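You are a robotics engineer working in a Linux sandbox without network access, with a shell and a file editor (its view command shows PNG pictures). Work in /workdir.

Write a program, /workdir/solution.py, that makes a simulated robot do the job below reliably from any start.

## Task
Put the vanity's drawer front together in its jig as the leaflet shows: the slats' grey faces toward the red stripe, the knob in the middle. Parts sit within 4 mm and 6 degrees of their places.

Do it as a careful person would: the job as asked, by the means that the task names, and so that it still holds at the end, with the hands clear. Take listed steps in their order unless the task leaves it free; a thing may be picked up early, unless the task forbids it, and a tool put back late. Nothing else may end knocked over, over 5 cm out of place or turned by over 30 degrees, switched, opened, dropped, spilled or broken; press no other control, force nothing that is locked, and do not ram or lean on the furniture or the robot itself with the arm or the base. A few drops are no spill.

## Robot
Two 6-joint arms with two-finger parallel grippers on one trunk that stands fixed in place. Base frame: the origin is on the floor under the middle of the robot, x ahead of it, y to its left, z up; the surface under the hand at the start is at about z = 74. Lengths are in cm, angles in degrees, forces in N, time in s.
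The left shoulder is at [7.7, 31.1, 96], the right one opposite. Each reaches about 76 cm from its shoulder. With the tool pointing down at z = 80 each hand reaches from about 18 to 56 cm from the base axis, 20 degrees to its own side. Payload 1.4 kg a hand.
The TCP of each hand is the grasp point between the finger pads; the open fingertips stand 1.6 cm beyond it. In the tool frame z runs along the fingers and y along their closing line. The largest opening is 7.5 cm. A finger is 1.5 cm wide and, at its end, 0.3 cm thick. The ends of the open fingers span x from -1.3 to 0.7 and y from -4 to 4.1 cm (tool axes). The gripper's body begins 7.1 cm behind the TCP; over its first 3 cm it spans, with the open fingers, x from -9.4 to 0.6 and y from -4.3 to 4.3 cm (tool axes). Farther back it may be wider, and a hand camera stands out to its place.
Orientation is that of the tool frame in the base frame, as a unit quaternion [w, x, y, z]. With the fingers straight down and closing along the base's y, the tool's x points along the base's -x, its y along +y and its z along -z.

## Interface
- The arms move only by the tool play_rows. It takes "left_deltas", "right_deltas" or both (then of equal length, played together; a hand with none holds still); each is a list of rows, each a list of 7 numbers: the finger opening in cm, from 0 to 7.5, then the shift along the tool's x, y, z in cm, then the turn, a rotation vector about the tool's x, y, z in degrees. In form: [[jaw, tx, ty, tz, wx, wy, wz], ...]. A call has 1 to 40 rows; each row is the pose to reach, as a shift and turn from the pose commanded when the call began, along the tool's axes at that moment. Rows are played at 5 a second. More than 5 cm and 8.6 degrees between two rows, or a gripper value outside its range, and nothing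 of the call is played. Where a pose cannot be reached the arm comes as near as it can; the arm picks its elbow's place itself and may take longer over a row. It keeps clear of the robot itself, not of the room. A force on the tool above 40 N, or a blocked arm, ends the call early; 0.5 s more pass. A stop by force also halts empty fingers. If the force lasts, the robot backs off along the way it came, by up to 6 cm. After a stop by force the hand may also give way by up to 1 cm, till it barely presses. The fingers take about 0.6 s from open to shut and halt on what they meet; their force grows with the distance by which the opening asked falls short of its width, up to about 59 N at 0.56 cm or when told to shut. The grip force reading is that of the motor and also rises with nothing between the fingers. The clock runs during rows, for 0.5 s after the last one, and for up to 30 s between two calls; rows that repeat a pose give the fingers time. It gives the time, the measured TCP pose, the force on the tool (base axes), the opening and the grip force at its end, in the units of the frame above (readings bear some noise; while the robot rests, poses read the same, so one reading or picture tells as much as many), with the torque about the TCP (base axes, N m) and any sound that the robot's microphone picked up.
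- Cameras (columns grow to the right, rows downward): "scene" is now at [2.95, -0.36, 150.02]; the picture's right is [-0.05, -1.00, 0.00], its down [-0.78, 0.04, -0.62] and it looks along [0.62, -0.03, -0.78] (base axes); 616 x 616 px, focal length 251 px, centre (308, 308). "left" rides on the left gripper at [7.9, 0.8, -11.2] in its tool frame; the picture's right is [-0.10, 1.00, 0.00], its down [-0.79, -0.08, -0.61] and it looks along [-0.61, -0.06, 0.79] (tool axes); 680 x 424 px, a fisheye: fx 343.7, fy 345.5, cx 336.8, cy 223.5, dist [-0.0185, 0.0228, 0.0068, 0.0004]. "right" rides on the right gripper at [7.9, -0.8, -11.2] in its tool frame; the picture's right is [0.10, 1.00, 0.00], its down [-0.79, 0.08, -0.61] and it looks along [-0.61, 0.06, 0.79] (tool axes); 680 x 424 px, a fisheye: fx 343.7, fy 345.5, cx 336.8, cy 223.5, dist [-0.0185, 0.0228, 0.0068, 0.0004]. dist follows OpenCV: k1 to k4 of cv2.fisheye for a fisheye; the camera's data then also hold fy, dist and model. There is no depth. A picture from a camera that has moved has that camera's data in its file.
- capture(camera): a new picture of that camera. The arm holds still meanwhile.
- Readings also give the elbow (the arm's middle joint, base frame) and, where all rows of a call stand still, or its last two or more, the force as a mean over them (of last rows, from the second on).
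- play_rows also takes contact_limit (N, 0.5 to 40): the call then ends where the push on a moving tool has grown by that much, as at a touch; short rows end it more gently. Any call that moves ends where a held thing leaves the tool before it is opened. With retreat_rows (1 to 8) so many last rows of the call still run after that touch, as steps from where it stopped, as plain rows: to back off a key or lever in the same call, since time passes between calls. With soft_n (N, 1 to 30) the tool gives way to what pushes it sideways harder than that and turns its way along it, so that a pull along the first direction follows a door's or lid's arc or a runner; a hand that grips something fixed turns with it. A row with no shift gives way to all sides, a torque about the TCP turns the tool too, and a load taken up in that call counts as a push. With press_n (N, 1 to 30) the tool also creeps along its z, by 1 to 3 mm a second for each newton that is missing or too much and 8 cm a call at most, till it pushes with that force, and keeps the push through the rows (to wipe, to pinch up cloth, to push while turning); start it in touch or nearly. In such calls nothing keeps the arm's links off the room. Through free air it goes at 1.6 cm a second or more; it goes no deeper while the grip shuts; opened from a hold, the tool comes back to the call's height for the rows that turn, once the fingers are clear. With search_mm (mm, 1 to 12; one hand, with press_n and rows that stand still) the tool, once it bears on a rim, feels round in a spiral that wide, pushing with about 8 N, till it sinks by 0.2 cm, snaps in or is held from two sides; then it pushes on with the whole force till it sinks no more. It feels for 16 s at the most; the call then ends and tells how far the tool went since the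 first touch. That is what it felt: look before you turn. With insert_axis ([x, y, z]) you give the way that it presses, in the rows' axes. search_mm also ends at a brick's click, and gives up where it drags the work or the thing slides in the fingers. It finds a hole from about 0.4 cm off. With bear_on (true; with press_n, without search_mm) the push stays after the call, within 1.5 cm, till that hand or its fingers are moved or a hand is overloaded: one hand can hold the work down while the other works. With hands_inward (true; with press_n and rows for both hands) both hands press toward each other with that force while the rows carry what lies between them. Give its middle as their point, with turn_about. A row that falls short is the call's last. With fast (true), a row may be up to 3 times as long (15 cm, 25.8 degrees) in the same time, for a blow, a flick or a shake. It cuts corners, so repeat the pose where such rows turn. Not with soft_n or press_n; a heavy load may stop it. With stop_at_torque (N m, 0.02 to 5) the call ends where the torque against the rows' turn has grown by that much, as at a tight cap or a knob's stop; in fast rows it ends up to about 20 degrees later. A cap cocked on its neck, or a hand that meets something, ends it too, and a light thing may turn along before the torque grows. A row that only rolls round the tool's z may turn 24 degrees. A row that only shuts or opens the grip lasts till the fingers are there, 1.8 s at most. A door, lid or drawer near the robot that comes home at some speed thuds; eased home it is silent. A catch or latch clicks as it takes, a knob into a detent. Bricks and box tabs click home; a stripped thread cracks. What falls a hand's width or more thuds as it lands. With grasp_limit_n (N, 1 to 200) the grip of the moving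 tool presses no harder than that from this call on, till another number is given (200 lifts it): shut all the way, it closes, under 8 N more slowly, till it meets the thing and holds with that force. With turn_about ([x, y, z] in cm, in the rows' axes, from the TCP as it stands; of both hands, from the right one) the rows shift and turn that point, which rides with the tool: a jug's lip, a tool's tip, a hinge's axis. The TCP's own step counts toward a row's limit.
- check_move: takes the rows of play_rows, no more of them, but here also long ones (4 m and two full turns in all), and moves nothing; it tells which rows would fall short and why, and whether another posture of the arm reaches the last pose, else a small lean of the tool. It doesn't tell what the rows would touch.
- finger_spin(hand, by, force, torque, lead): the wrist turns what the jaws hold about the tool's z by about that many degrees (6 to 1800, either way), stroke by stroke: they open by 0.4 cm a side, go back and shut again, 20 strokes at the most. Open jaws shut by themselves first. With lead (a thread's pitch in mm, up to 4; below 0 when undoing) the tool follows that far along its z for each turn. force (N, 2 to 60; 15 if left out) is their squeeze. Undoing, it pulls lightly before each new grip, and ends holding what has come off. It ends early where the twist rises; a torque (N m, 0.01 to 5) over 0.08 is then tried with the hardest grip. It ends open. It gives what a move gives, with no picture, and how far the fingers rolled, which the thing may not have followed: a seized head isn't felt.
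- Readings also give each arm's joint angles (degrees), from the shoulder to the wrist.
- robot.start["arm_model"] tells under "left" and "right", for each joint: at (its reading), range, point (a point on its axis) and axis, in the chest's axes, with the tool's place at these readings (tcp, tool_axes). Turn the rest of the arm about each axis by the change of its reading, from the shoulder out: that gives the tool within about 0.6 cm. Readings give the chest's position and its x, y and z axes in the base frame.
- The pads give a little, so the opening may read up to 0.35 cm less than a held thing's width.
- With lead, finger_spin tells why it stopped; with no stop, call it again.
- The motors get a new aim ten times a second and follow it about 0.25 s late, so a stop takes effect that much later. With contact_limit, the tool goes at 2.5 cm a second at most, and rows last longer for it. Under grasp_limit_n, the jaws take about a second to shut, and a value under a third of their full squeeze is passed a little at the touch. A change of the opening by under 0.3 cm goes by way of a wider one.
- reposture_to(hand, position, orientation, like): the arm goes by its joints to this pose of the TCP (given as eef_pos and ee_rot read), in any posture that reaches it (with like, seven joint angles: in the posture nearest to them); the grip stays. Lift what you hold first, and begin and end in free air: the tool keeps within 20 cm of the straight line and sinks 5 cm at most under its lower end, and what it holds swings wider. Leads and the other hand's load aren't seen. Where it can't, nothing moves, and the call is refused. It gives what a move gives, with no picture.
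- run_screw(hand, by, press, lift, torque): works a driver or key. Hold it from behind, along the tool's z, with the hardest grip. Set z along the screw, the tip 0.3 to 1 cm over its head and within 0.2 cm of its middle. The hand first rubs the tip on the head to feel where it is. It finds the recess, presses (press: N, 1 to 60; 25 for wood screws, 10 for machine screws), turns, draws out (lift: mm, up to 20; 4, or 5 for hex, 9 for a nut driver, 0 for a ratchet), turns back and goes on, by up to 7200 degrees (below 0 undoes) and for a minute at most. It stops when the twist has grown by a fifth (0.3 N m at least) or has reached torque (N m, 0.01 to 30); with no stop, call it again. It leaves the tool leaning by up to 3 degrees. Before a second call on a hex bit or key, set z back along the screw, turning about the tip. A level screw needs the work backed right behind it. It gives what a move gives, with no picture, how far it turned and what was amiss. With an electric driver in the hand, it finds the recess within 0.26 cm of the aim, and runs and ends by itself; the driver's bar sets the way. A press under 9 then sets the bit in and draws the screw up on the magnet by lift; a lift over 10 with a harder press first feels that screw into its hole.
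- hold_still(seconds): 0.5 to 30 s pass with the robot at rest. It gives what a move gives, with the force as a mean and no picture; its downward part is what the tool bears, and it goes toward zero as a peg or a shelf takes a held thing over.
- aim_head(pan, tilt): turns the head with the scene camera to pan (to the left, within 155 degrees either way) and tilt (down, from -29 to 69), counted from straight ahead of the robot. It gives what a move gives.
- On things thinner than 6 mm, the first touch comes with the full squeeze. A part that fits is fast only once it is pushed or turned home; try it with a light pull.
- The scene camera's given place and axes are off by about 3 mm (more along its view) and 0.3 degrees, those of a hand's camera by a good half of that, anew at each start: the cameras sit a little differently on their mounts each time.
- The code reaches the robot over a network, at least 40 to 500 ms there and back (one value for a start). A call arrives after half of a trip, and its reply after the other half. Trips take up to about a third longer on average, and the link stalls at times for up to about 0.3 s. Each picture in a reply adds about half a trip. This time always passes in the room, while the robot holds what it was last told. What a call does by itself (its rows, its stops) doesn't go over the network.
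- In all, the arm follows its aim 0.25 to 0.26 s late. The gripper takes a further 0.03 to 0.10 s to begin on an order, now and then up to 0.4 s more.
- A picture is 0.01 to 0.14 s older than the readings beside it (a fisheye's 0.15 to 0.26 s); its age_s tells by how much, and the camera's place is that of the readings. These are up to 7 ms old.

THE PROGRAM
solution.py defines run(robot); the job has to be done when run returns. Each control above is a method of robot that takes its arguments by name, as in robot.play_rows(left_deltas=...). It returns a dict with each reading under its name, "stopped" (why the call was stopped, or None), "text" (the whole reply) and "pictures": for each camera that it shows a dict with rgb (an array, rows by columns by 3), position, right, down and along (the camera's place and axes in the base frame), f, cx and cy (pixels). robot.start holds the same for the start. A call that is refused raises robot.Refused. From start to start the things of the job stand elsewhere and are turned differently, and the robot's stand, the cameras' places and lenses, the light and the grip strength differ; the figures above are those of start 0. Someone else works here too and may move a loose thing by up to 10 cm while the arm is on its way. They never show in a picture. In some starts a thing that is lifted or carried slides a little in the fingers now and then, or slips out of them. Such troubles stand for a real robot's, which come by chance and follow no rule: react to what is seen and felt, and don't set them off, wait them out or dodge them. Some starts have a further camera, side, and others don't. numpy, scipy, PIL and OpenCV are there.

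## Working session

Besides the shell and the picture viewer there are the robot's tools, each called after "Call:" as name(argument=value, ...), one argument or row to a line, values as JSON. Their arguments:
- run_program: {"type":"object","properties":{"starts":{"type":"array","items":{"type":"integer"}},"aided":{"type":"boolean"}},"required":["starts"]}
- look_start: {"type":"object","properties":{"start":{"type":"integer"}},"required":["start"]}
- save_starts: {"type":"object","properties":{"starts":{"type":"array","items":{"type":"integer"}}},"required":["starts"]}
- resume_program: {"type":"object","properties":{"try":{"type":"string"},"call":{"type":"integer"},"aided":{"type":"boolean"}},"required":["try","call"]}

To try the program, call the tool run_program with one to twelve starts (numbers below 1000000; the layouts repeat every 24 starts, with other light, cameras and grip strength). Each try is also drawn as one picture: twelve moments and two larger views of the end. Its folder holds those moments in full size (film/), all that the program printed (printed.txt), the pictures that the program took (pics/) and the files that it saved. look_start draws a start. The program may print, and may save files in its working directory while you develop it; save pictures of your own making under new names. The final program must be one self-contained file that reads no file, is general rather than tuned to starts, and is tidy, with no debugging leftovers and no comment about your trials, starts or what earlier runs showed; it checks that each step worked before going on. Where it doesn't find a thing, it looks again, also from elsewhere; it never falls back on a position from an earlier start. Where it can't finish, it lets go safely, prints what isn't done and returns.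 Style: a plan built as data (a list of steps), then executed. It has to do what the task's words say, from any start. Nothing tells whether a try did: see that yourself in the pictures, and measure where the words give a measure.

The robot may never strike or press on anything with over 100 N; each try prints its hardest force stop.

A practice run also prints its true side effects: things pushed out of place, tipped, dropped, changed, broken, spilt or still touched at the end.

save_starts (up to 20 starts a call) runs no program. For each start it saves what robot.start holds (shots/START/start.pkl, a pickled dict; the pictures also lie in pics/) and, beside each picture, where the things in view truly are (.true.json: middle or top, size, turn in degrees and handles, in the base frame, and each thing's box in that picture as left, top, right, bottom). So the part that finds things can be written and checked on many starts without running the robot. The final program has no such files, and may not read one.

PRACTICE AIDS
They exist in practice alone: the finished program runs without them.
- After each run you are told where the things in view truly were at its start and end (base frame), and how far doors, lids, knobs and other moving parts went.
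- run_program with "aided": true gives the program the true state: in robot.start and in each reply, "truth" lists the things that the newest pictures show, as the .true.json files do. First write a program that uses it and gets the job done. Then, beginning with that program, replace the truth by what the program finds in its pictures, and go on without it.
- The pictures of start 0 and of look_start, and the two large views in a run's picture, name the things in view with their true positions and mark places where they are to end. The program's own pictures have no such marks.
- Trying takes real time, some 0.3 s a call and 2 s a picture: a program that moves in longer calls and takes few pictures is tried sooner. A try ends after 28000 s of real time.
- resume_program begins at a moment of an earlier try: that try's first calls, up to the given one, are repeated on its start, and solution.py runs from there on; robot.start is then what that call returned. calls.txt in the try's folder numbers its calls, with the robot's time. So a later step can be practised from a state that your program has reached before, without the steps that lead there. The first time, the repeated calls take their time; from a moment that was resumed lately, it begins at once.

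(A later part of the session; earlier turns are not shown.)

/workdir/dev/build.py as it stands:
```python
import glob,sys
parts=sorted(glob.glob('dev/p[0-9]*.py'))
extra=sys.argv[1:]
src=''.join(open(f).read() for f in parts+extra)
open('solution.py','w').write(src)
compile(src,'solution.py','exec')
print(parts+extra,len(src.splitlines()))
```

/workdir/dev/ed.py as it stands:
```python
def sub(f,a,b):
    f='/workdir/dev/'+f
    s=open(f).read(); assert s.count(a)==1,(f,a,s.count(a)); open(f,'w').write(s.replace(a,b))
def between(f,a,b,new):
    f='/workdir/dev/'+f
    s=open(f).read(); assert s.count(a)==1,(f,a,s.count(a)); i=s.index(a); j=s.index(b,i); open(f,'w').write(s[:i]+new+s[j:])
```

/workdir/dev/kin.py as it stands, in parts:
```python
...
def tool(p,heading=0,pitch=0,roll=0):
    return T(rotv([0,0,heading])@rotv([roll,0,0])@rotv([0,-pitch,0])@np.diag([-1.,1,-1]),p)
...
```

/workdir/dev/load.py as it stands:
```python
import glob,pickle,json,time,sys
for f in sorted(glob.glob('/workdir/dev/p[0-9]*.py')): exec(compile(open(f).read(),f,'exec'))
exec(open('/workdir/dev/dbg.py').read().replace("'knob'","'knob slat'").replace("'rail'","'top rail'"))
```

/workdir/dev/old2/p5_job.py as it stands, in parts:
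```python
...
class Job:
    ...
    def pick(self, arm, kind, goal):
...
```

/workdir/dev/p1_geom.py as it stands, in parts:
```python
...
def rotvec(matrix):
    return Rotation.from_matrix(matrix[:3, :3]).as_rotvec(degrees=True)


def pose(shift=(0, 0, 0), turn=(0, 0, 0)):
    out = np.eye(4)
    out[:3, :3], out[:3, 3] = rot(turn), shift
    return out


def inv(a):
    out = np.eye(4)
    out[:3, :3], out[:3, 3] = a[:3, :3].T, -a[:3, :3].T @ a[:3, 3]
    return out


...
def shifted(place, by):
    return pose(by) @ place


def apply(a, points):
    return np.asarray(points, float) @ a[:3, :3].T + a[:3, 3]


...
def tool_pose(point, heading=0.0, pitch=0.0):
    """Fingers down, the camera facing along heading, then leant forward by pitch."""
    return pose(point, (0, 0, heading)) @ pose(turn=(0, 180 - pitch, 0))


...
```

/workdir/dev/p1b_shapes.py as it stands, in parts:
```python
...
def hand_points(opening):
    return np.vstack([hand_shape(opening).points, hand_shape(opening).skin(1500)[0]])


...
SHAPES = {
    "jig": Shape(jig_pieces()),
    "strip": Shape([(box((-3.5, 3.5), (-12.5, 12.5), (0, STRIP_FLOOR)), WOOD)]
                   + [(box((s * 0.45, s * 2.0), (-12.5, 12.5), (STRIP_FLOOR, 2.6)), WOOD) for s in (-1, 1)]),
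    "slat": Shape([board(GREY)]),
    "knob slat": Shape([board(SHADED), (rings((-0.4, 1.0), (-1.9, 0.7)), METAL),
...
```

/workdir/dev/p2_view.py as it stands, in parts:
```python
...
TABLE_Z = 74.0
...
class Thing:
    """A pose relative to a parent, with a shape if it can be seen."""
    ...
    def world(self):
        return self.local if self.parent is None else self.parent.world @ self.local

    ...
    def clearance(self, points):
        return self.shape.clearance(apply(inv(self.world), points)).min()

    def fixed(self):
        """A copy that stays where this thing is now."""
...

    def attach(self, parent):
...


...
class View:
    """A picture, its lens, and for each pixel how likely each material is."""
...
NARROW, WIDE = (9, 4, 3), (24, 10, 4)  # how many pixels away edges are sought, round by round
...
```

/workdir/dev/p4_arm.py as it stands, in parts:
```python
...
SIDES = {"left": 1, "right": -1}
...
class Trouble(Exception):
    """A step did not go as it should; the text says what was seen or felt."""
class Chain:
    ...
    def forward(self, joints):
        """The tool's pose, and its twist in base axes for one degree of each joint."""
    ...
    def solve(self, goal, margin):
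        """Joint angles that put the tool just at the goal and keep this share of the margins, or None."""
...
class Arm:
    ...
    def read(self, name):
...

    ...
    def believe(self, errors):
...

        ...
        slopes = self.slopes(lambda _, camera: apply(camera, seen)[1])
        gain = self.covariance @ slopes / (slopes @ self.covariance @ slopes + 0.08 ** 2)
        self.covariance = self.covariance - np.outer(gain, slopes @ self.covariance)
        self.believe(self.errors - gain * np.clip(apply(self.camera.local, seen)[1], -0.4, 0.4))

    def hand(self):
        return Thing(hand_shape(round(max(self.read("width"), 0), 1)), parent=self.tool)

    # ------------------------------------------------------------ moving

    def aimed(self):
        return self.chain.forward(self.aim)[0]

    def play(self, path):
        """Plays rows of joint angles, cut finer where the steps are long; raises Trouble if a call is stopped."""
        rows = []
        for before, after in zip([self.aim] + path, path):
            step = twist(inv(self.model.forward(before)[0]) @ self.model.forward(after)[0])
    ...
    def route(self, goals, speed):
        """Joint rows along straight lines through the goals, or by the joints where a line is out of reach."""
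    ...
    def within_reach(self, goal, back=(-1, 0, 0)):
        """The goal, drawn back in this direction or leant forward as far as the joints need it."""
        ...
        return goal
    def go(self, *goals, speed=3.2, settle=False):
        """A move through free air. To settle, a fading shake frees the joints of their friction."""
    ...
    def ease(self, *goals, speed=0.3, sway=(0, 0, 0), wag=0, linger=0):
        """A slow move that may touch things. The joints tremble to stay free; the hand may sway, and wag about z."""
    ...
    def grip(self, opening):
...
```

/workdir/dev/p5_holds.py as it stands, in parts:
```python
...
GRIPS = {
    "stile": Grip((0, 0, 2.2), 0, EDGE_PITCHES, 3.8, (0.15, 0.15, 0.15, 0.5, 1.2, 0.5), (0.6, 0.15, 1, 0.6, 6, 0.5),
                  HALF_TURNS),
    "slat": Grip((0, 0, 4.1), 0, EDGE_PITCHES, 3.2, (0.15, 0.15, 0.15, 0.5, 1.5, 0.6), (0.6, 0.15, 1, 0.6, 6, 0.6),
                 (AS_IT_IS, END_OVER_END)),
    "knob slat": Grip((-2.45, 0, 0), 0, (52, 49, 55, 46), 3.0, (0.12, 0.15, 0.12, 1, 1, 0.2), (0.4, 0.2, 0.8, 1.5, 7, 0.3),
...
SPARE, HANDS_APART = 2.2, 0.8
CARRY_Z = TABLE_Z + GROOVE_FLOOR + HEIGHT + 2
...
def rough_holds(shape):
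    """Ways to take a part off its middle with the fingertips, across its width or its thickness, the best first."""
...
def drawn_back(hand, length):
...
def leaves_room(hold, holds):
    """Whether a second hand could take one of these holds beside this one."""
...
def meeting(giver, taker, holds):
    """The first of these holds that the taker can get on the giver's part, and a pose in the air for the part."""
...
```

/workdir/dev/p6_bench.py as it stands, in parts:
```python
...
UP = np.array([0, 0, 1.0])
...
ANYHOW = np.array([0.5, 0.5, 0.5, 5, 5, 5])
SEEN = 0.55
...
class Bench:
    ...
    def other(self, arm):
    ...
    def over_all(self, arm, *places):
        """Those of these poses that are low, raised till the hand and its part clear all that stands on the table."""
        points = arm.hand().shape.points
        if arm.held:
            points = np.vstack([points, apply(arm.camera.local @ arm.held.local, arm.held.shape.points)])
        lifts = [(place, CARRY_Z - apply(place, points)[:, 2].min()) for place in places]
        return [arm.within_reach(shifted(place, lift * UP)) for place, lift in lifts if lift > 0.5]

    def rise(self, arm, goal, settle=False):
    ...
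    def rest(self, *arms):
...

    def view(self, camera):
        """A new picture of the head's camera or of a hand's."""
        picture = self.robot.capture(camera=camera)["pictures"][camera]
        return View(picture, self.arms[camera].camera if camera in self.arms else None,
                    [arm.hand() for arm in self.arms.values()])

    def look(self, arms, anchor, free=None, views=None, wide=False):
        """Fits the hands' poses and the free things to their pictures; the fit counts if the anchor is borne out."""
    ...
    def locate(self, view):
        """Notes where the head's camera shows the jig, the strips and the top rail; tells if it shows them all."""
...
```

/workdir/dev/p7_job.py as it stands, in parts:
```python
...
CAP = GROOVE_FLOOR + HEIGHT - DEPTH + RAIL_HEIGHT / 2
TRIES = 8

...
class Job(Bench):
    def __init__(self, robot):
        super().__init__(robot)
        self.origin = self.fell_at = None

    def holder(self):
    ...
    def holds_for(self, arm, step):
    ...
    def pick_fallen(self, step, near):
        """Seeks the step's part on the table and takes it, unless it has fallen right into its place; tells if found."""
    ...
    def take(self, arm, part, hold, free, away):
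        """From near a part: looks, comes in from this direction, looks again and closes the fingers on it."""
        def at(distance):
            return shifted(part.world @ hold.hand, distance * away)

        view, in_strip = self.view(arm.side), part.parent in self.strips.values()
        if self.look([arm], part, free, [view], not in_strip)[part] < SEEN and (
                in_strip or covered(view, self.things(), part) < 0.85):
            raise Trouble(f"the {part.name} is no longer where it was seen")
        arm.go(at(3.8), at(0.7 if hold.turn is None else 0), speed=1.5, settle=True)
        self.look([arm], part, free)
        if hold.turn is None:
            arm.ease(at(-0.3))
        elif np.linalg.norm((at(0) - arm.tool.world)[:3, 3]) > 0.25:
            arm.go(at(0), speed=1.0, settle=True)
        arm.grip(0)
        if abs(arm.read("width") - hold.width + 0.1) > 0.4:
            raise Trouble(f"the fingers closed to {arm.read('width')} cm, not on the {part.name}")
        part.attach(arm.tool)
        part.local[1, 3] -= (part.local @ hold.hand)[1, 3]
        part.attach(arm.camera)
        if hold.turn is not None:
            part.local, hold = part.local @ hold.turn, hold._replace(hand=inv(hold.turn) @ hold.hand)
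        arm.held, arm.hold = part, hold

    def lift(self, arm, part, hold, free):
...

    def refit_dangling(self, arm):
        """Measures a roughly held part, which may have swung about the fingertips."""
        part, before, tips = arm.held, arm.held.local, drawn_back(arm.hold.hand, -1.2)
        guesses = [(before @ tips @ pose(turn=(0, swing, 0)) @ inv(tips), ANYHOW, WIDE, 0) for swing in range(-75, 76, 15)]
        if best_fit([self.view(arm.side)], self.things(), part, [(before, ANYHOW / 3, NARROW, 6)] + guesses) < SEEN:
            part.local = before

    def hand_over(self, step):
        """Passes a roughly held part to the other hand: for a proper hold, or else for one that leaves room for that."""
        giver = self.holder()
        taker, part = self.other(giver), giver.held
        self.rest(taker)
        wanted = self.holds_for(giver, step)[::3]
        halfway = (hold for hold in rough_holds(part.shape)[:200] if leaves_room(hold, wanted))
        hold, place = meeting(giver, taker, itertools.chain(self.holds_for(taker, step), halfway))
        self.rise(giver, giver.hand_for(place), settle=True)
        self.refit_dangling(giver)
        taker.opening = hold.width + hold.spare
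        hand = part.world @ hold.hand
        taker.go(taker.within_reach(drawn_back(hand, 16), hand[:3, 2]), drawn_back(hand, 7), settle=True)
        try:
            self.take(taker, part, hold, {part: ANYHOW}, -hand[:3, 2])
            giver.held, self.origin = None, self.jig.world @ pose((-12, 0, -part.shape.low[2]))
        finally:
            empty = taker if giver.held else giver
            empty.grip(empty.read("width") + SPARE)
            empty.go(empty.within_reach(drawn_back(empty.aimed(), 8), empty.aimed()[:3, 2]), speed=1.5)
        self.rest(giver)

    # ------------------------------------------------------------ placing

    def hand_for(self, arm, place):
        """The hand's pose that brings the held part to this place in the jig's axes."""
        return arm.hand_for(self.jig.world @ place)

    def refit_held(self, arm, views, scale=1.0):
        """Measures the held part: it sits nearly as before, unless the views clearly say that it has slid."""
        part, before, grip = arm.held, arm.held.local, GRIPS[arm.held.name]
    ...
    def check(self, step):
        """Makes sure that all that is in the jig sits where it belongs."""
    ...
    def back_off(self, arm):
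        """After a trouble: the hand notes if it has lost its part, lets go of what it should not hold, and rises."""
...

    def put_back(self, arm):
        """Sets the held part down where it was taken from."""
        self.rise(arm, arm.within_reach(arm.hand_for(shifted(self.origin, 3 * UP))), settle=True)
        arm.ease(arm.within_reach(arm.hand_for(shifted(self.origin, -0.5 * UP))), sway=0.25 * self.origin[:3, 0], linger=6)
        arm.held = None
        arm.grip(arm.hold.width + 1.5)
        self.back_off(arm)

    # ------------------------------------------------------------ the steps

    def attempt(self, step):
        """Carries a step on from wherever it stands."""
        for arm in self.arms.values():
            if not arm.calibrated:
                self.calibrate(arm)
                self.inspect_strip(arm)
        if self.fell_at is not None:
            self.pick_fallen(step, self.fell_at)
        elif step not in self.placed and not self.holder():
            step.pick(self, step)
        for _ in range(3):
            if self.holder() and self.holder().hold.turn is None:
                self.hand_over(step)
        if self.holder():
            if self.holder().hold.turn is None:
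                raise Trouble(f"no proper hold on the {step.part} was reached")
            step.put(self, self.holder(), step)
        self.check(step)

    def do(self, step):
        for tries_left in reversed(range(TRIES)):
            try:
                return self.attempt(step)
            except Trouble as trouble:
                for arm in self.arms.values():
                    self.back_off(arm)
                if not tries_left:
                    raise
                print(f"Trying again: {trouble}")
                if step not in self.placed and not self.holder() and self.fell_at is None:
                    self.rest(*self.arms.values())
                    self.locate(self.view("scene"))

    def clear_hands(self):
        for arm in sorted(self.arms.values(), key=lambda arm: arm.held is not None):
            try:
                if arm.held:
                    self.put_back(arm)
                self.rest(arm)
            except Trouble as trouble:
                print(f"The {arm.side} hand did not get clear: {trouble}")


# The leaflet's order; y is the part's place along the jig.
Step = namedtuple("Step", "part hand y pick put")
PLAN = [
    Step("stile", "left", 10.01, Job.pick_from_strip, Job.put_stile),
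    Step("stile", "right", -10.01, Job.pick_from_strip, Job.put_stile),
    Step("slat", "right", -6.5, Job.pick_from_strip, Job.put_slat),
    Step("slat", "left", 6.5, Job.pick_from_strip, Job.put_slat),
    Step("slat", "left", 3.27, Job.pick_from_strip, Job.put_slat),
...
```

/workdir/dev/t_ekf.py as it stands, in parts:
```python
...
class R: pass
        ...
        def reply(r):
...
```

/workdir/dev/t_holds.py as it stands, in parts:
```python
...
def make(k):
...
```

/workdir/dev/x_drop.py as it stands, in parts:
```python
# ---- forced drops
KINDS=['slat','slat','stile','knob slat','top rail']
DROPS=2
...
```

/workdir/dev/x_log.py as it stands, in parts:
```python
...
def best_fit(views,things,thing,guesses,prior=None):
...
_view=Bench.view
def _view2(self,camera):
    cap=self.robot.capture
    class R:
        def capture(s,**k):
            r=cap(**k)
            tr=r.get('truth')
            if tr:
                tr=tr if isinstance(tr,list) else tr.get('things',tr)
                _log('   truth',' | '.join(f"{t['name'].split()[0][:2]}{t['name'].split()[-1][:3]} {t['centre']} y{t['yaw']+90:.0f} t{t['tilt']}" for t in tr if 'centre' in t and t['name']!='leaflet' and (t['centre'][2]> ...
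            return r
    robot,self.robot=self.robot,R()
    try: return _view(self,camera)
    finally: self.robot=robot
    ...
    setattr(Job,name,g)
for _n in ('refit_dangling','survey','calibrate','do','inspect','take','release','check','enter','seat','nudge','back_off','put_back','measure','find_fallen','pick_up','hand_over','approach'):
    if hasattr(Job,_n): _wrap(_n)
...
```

View /workdir/v/a.png

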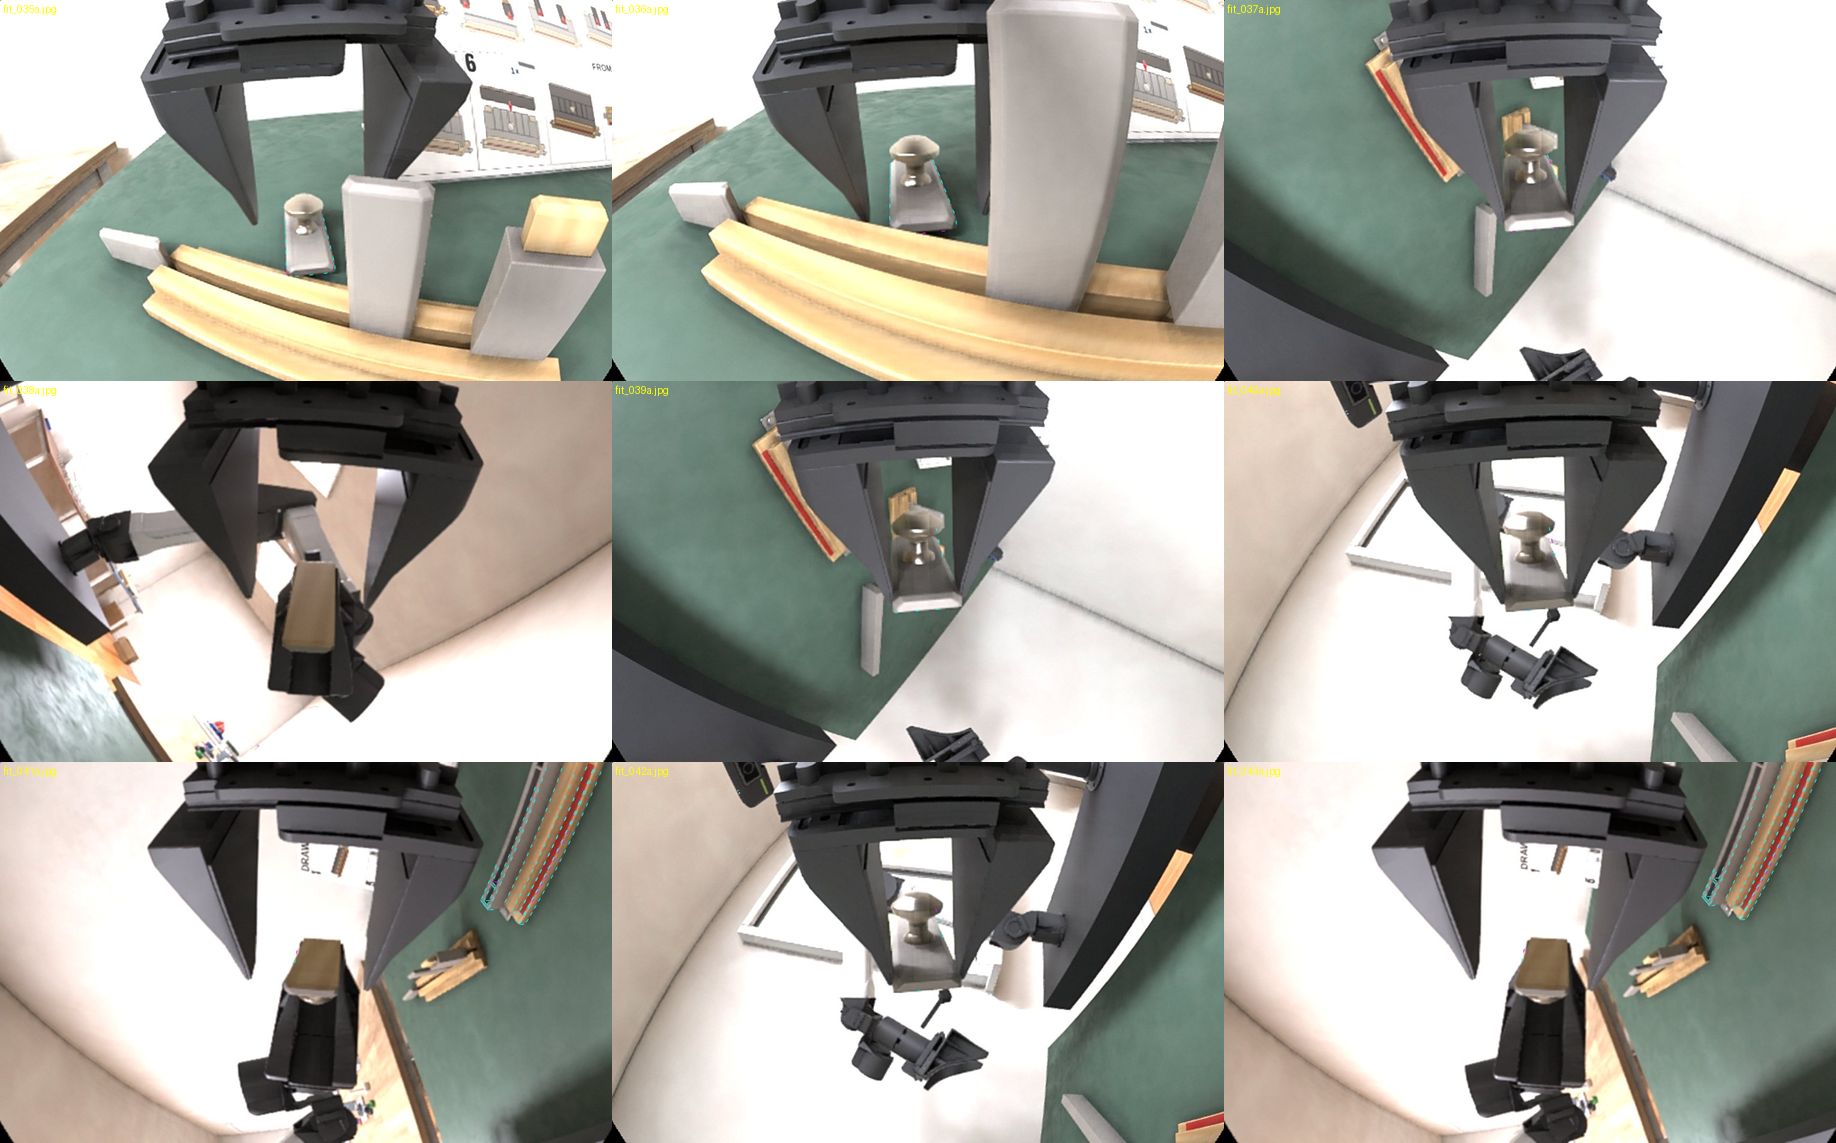

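```bash
cd /workdir; cat > /tmp/e4.py <<'EOF'
exec(open('dev/ed.py').read())
# views with one hand only
sub('p6_bench.py','''    def view(self, camera):
        """A new picture of the head's camera or of a hand's."""
        picture = self.robot.capture(camera=camera)["pictures"][camera]
        return View(picture, self.arms[camera].camera if camera in self.arms else None,
                    [arm.hand() for arm in self.arms.values()])
''','''    def view(self, camera, blinds=SIDES):
        """A new picture of the head's camera or of a hand's; what shows next to these hands is not judged."""
        picture = self.robot.capture(camera=camera)["pictures"][camera]
        return View(picture, self.arms[camera].camera if camera in self.arms else None,
                    [self.arms[side].hand() for side in blinds])
''')
sub('p6_bench.py','''        points = arm.hand().shape.points
        if arm.held:
            points = np.vstack([points, apply(arm.camera.local @ arm.held.local, arm.held.shape.points)])
        lifts = [(place, CARRY_Z - apply(place, points)[:, 2].min()) for place in places]
''','''        lifts = [(place, CARRY_Z - arm.lowest(place)) for place in places]
''')
sub('p4_arm.py','''    # ------------------------------------------------------------ moving
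''','''    def lowest(self, place):
        """How low the hand and its part come if the hand is in this pose."""
        things = [self.hand(), *filter(None, [self.held])]
        return min(apply(place @ inv(self.tool.world) @ thing.world, thing.shape.points)[:, 2].min() for thing in things)

    # ------------------------------------------------------------ moving
''')
sub('p7_job.py','''        view, in_strip = self.view(arm.side), part.parent in self.strips.values()
''','''        view, in_strip = self.view(arm.side, [arm.side]), part.parent in self.strips.values()
''')
sub('p7_job.py','''        self.look([arm], part, free)
''','''        self.look([arm], part, free, [self.view(arm.side, [arm.side])])
''')
sub('p7_job.py','''        arm.held, arm.hold = part, hold
''','''        arm.held, arm.hold, self.setbacks = part, hold, 0
''')
sub('p7_job.py','''        self.origin = self.fell_at = None
''','''        self.origin = None  # where the held part was picked up, till it changes hands
        self.fell_at = None  # about where a lost part came down
        self.setbacks = 0  # troubles since the held part was gripped
''')
between('p7_job.py','    def refit_dangling(','    # ------------------------------------------------------------ placing','''    def has_swung(self, arm, watcher):
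        """Tells if a hand's camera shows that a held part has swung about the fingertips, or is the other way up."""
        part, before, tips = arm.held, arm.held.local, inv(arm.camera.local) @ pose((0, 0, 1.2))
        starts = [tips @ pose(turn=(0, swing, 0)) @ inv(tips) @ before for swing in range(-75, 76, 15)]
        guesses = [(start, ANYHOW, WIDE, 10 * (start is before)) for start in [before, before @ END_OVER_END, *starts]]
        support = best_fit([self.view(watcher.side, [watcher.side])], self.things(), part, guesses)
        if support > SEEN and np.linalg.norm(rotvec(inv(before) @ part.local)) > 10:
            return True
        part.local = before
        return False

    def hand_over(self, step):
        """Passes a roughly held part to the other hand: for a proper hold, or else for one that leaves room for that."""
        giver = self.holder()
        taker, part = self.other(giver), giver.held
        self.rest(taker)
        wanted = self.holds_for(giver, step)[::3]
        halfway = (hold for hold in rough_holds(part.shape)[:200] if leaves_room(hold, wanted))
        hold, place = meeting(giver, taker, itertools.chain(self.holds_for(taker, step), halfway))
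        self.rise(giver, giver.hand_for(place), settle=True)
        if self.has_swung(giver, giver):
            return
        taker.opening = hold.width + hold.spare
        hand = part.world @ hold.hand
        taker.go(taker.within_reach(drawn_back(hand, 16), hand[:3, 2]), drawn_back(hand, 7), settle=True)
        try:
            if self.has_swung(giver, taker):
                return
            self.take(taker, part, hold, {part: ANYHOW}, -hand[:3, 2])
            giver.held = self.origin = None
        finally:
            empty = taker if giver.held else giver
            empty.grip(empty.read("width") + SPARE)
            self.withdraw(empty, part)

    def withdraw(self, arm, part):
        """Draws a hand back from a part that the other holds, and away to its own side."""
        back = arm.within_reach(drawn_back(arm.aimed(), 8), arm.aimed()[:3, 2])
        arm.go(back, speed=1.5)
        self.rest(arm)

''')
between('p7_job.py','    def put_back(','    # ------------------------------------------------------------ the steps','''    def put_back(self, arm):
        """Sets the held part down where it was taken from, or else in front of the jig."""
        if self.origin is None:
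            hand = self.jig.world @ tool_pose((-13, 0, 0), -arm.sign * GRIPS[arm.held.name].heading, 24)
            hand = shifted(hand, (TABLE_Z - arm.lowest(hand)) * UP)
        else:
            hand = arm.hand_for(self.origin)
        self.rise(arm, arm.within_reach(shifted(hand, 3 * UP)), settle=True)
        arm.ease(arm.within_reach(shifted(hand, -0.5 * UP)), sway=0.25 * arm.held.world[:3, 0], linger=6)
        self.fell_at, arm.held = arm.held.world[:3, 3], None
        arm.grip(arm.hold.width + 1.5)
        self.back_off(arm)

    def recover(self, step):
        """Gets ready for another try. A part that has swung needs a new hold; one that keeps failing is set down."""
        for arm in self.arms.values():
            self.back_off(arm)
        arm, self.setbacks = self.holder(), self.setbacks + 1
        if arm and self.setbacks > 2:
            self.put_back(arm)
        elif arm and self.has_swung(arm, arm):
            arm.hold = arm.hold._replace(turn=None)
        elif not arm and step not in self.placed and self.fell_at is None:
            self.rest(*self.arms.values())
            self.locate(self.view("scene"))

''')
between('p7_job.py','''        if self.fell_at is not None:
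            self.pick_fallen(step, self.fell_at)''','''# The leaflet's order''','''        if step not in self.placed and not self.holder():
            if self.fell_at is None or not self.pick_fallen(step, self.fell_at):
                step.pick(self, step)
        for _ in range(5):
            if self.holder() and self.holder().hold.turn is None:
                self.hand_over(step)
        if self.holder():
            if self.holder().hold.turn is None:
                raise Trouble(f"no proper hold on the {step.part} was reached")
            step.put(self, self.holder(), step)
        self.check(step)

    def do(self, step):
        for number in range(TRIES):
            try:
                if number:
                    self.recover(step)
                return self.attempt(step)
            except Trouble as trouble:
                print(f"Try {number + 1} with the {step.part}: {trouble}")
        raise Trouble(f"the {step.part} is not in its place after {TRIES} tries")

    def clear_hands(self):
        for arm in sorted(self.arms.values(), key=lambda arm: arm.held is not None):
            try:
                self.back_off(arm)
                if arm.held:
                    self.put_back(arm)
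                self.rest(arm)
            except Trouble as trouble:
                print(f"The {arm.side} hand did not get clear: {trouble}")


''')
sub('p7_job.py','TRIES = 8','TRIES = 10')
sub('x_log.py',"def _view2(self,camera):","def _view2(self,camera,*a):")
sub('x_log.py',"return _view(self,camera)","return _view(self,camera,*a)")
sub('x_log.py',"'refit_dangling',","'has_swung','recover','withdraw',")
EOF
python3 /tmp/e4.py; python3 dev/build.py; cat dev/t_meet.py | head -40
```

```text
['dev/p1_geom.py', 'dev/p1b_shapes.py', 'dev/p2_view.py', 'dev/p3_find.py', 'dev/p4_arm.py', 'dev/p5_holds.py', 'dev/p6_bench.py', 'dev/p7_job.py'] 1639
__name__='x'
exec(open('/workdir/dev/t_holds.py').read())
job=make(0)
steps={s.part:s for s in PLAN}
for kind in sys.argv[1:]:
  step=steps[kind]; shape=SHAPES[kind]; seen=set()
  for side in ('left',):
    giver=job.arms[side]; taker=job.other(giver)
    holds=job.holds_for(taker,step)
    half=shape.corners[0].max(0); thin,wide,long=np.eye(3)[np.argsort(half)]
    for hold in rough_holds(shape):
        h=hold.hand; tip=apply(h,(0,0,1.6))
        if tip@long<0 or hold.spare<2: continue
        lean=round(np.degrees(np.arcsin(-h[:3,2]@long)))
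        key=(hold.width,tuple(np.sign((h[:3,2]*(1-long)).round(3))),lean,h[:3,0]@long<0)
        if key in seen or lean not in(0,20,30,60,-15) or (hold.width<3 and kind!='top rail'): continue
        seen.add(key)
        giver.reply=dict(giver.reply); giver.reply[side+'_width']=hold.width
        part=Thing(shape,giver.tool.world@inv(h),name=kind); part.attach(giver.camera); giver.held=part; giver.hold=hold
        way=Thing(giver.hand().shape,h)
        gaps=[way.clearance(swept_by(x.hand,x)) for x in holds]
        t=time.time()
        try:
            hd,place=meeting(giver,taker,holds); r=f'ok #{[x is hd for x in holds].index(True)} gap {way.clearance(swept_by(hd.hand,hd)):.1f} at {place[:3,3]} giver z {(place@h)[:3,2]} taker z {(place@hd.hand)[:3,2]}'
        except Trouble: r='FAIL'
        print(kind,side,hold.width,np.array(key[1]),'lean',lean,'cam in' if key[3] else 'cam out',f'maxgap {max(gaps):.1f}',r,f'{time.time()-t:.0f}s',flush=True)
```

```bash
cd /workdir; cat dev/t_holds.py | head -30; cat > dev/t_route.py <<'EOF'
__name__='x'
exec(open('/workdir/dev/t_holds.py').read())
job=make(0)
steps={s.part:s for s in PLAN}
def put(arm,place):
    arm.aim=arm.joints=arm.chain.solve(place,-2); arm.believe(arm.errors)
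def gap(arm,goals,things):
    pts=hand_points(7.5)[::3]
    try: route=arm.route(goals,3.2)
    except Trouble: return np.nan
    return min(t.clearance(apply(arm.chain.forward(j)[0],pts)) for j in route for t in things)
REST=lambda arm: tool_pose((29, 42 * arm.sign, 99), 0, 20)
for kind in sys.argv[1:]:
  step=steps[kind]; shape=SHAPES[kind]; seen=set()
  for side in ('left',):
    giver=job.arms[side]; taker=job.other(giver)
    holds=job.holds_for(taker,step)
    half=shape.corners[0].max(0); thin,wide,long=np.eye(3)[np.argsort(half)]
    for hold in rough_holds(shape):
        h=hold.hand; tip=apply(h,(0,0,1.6))
        if hold.spare<2 or (tip@long<0 and kind!='top rail'): continue
        lean=round(np.degrees(np.arcsin(-h[:3,2]@long)))
        key=(hold.width,tuple(np.sign((h[:3,2]*(1-long)).round(3))),lean,h[:3,0]@long<0,tip@long<0)
        if key in seen or lean not in(10,30) or (hold.width<3 and kind!='top rail'): continue
        seen.add(key)
        giver.reply=dict(giver.reply); giver.reply[side+'_width']=hold.width
        part=Thing(shape,giver.tool.world@inv(h),name=kind); part.attach(giver.camera); giver.held=part; giver.hold=hold
        try: hd,place=meeting(giver,taker,holds)
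        except Trouble: print(kind,key[0],key[2:],'FAIL'); continue
        put(giver,place@h); put(taker,REST(taker)); hand=place@hd.hand
        far=taker.within_reach(drawn_back(hand,16),hand[:3,2])
        a=gap(taker,[far],[part]),gap(taker,[far],[giver.hand()])
        put(taker,hand); fixed=part.fixed()
        put(giver,giver.within_reach(drawn_back(giver.aimed(),8),giver.aimed()[:3,2]))
        b=gap(giver,[REST(giver)],[fixed]),gap(giver,[REST(giver)],[taker.hand()])
        print(kind,key[0],key[2:],'in',np.round(a,1),'out',np.round(b,1),'moved back',round(np.linalg.norm((giver.aimed()-place@h)[:3,3]),1),flush=True)
EOF
export OMP_NUM_THREADS=1 OPENBLAS_NUM_THREADS=1; time (python3 dev/t_route.py "top rail" > /tmp/a.txt 2>&1 & python3 dev/t_route.py slat stile "knob slat" > /tmp/b.txt 2>&1; wait); cat /tmp/a.txt /tmp/b.txt
```

```text
exec(open('/workdir/dev/load.py').read())
L=pickle.load(open('dev/layouts.pkl','rb'))
class R: pass
def make(k):
    r=R(); r.start=pickle.load(open(f'shots/{k}/start.pkl','rb')); job=Job(r)
    job.jig=Thing(SHAPES['jig'],pose((48,-5,74)),name='jig')
    strips=sorted([P for n,P in L[k]['truth'] if n=='strip'],key=lambda P:-P[1,3])
    for s,P in zip(job.strips.values(),strips): s.local=P
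    for n,P in L[k]['truth']:
        if n=='top rail': job.rail.local=P
        elif n and n!='strip':
            t=Thing(SHAPES[n],P,name=n); t.attach(job.strips['left' if P[1,3]>0 else 'right']); job.loose.append(t)
    return job
if __name__=='__main__':
  for k in range(24):
    job=make(k); out=[]; t0=time.time()
    for step in PLAN:
        arm=job.arms[step.hand]
        parts=[p for p in job.loose if p.name==step.part and (p.parent is job.strips[step.hand] or p is job.rail)]
        part=min(parts,key=lambda part: np.linalg.norm((job.in_jig(part) - place_of(step))[:2, 3]))
        h=next(iter(job.ranked_holds(arm,part,step,-1)),None)
        if h is None: out.append('NONE '+str(np.round([job.room(part,x) for x in job.holds_for(arm,step)][:4],1)))
        else:
            g=inv(h.turn)@h.hand
            out.append(f"{np.degrees(np.arccos(-g[2,2])):.0f}{'' if np.allclose(h.turn,np.eye(4)) else 'T'}({job.room(part,h):.1f})")
        job.loose.remove(part); job.placed[step]=Thing(part.shape,place_of(step),job.jig,part.name)
    print(k,*out,f'{time.time()-t0:.0f}s')
top rail 4.5 (30, np.False_, np.False_) in [8.8 8.9] out [4.8 5. ] moved back 8.0
top rail 4.5 (30, np.False_, np.False_) in [11.5 10.1] out [3.5 5. ] moved back 7.0
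top rail 4.5 (10, np.False_, np.False_) FAIL
top rail 4.5 (10, np.False_, np.False_) FAIL
top rail 4.5 (30, np.True_, np.False_) in [ 8.3 10.8] out [1.6 3.7] moved back 4.0
top rail 4.5 (30, np.True_, np.False_) in [7.9 8.5] out [6.  5.6] moved back 8.0
top rail 2.0 (30, np.False_, np.False_) FAIL
top rail 2.0 (30, np.False_, np.False_) in [ 8.8 15.3] out [3.1 8.3] moved back 6.0
top rail 4.5 (10, np.True_, np.False_) in [11.1 10.9] out [1.6 2.4] moved back 3.0
top rail 4.5 (10, np.True_, np.False_) in [10.6  9.4] out [7.4 4.2] moved back 8.0
top rail 2.0 (10, np.False_, np.False_) FAIL
top rail 2.0 (10, np.False_, np.False_) in [11.5 16.8] out [ 6.7 10.4] moved back 8.0
top rail 4.5 (30, np.True_, np.True_) FAIL
top rail 4.5 (30, np.True_, np.True_) FAIL
top rail 2.0 (30, np.True_, np.False_) in [ 9.7 16.3] out [2.2 6.1] moved back 3.0
top rail 2.0 (30, np.True_, np.False_) FAIL
top rail 2.0 (10, np.True_, np.False_) in [ 6.1 10.3] out [ 6.4 10.3] moved back 8.0
top rail 2.0 (10, np.True_, np.False_) FAIL
top rail 4.5 (30, np.False_, np.True_) FAIL
top rail 4.5 (30, np.False_, np.True_) FAIL
top rail 2.0 (30, np.True_, np.True_) FAIL
top rail 2.0 (30, np.True_, np.True_) FAIL
top rail 2.0 (30, np.False_, np.True_) FAIL
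top rail 2.0 (30, np.False_, np.True_) in [ 9.7 10.8] out [3.5 3.9] moved back 6.0
slat 3.2 (30, np.False_, np.False_) in [11.9 18.8] out [ 6.3 11.8] moved back 8.0
slat 3.2 (30, np.False_, np.False_) in [10.9 10.9] out [6.5 9.7] moved back 8.0
slat 3.2 (10, np.False_, np.False_) in [11.9 13.3] out [6.5 9.3] moved back 8.0
slat 3.2 (10, np.False_, np.False_) in [9.  8.3] out [5.7 5.1] moved back 8.0
slat 3.2 (30, np.True_, np.False_) in [12.8 13.8] out [ 6.5 10.4] moved back 8.0
slat 3.2 (30, np.True_, np.False_) in [12.8 15. ] out [ 6.3 11.6] moved back 8.0
slat 3.2 (10, np.True_, np.False_) in [12.8 10.5] out [6.8 7.8] moved back 8.0
slat 3.2 (10, np.True_, np.False_) in [12.8 17.8] out [7.3 9.3] moved back 8.0
stile 3.8 (30, np.False_, np.False_) in [11.5 17.1] out [5.2 8.7] moved back 8.0
stile 3.8 (30, np.False_, np.False_) in [6.1 6.7] out [4.7 7.2] moved back 8.0
stile 3.8 (10, np.False_, np.False_) in [10.4 13. ] out [6.5 7.2] moved back 8.0
stile 3.8 (10, np.False_, np.False_) in [7.5 4.9] out [5.4 4. ] moved back 8.0
stile 3.8 (30, np.True_, np.False_) in [11.5 12.4] out [5.8 9.3] moved back 8.0
stile 3.8 (30, np.True_, np.False_) in [11.5 13.2] out [5.9 8.6] moved back 8.0
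stile 3.8 (10, np.True_, np.False_) in [11.5 14.4] out [7.3 7.7] moved back 8.0
stile 3.8 (10, np.True_, np.False_) in [11.5 14.4] out [7.3 7.8] moved back 8.0
knob slat 3.2 (30, np.False_, np.False_) in [ 8.5 13.1] out [4.8 8.1] moved back 6.0
knob slat 3.2 (30, np.False_, np.False_) FAIL
knob slat 3.2 (10, np.False_, np.False_) in [11.6 16.6] out [6.5 9.1] moved back 8.0
knob slat 3.2 (10, np.False_, np.False_) FAIL
knob slat 3.2 (30, np.True_, np.False_) FAIL
knob slat 3.2 (30, np.True_, np.False_) in [10.8 16. ] out [4.9 8.5] moved back 7.0
knob slat 3.2 (10, np.True_, np.False_) FAIL
knob slat 3.2 (10, np.True_, np.False_) in [ 8.5 10.7] out [7.1 9.2] moved back 8.0
real	0m28.070s
user	0m29.396s
sys	0m17.171s
```

```bash
cd /workdir; cat > /tmp/e5.py <<'EOF'
exec(open('dev/ed.py').read())
between('p7_job.py','''            self.withdraw(empty, part)''','''    # ------------------------------------------------------------ placing''','''            empty.go(empty.within_reach(drawn_back(empty.aimed(), 8), empty.aimed()[:3, 2]), speed=1.5)
            self.rest(empty)

''')
sub('x_drop.py',"KINDS=['slat','slat','stile','knob slat','top rail']","KINDS=['slat','slat','top rail','knob slat','top rail']")
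EOF
python3 /tmp/e5.py; python3 dev/build.py dev/x_log.py dev/x_drop.py; python3 -m pyflakes solution.py 2>&1 | head
```

```text
['dev/p1_geom.py', 'dev/p1b_shapes.py', 'dev/p2_view.py', 'dev/p3_find.py', 'dev/p4_arm.py', 'dev/p5_holds.py', 'dev/p6_bench.py', 'dev/p7_job.py', 'dev/x_log.py', 'dev/x_drop.py'] 1774
python3.13: No module named pyflakes
```

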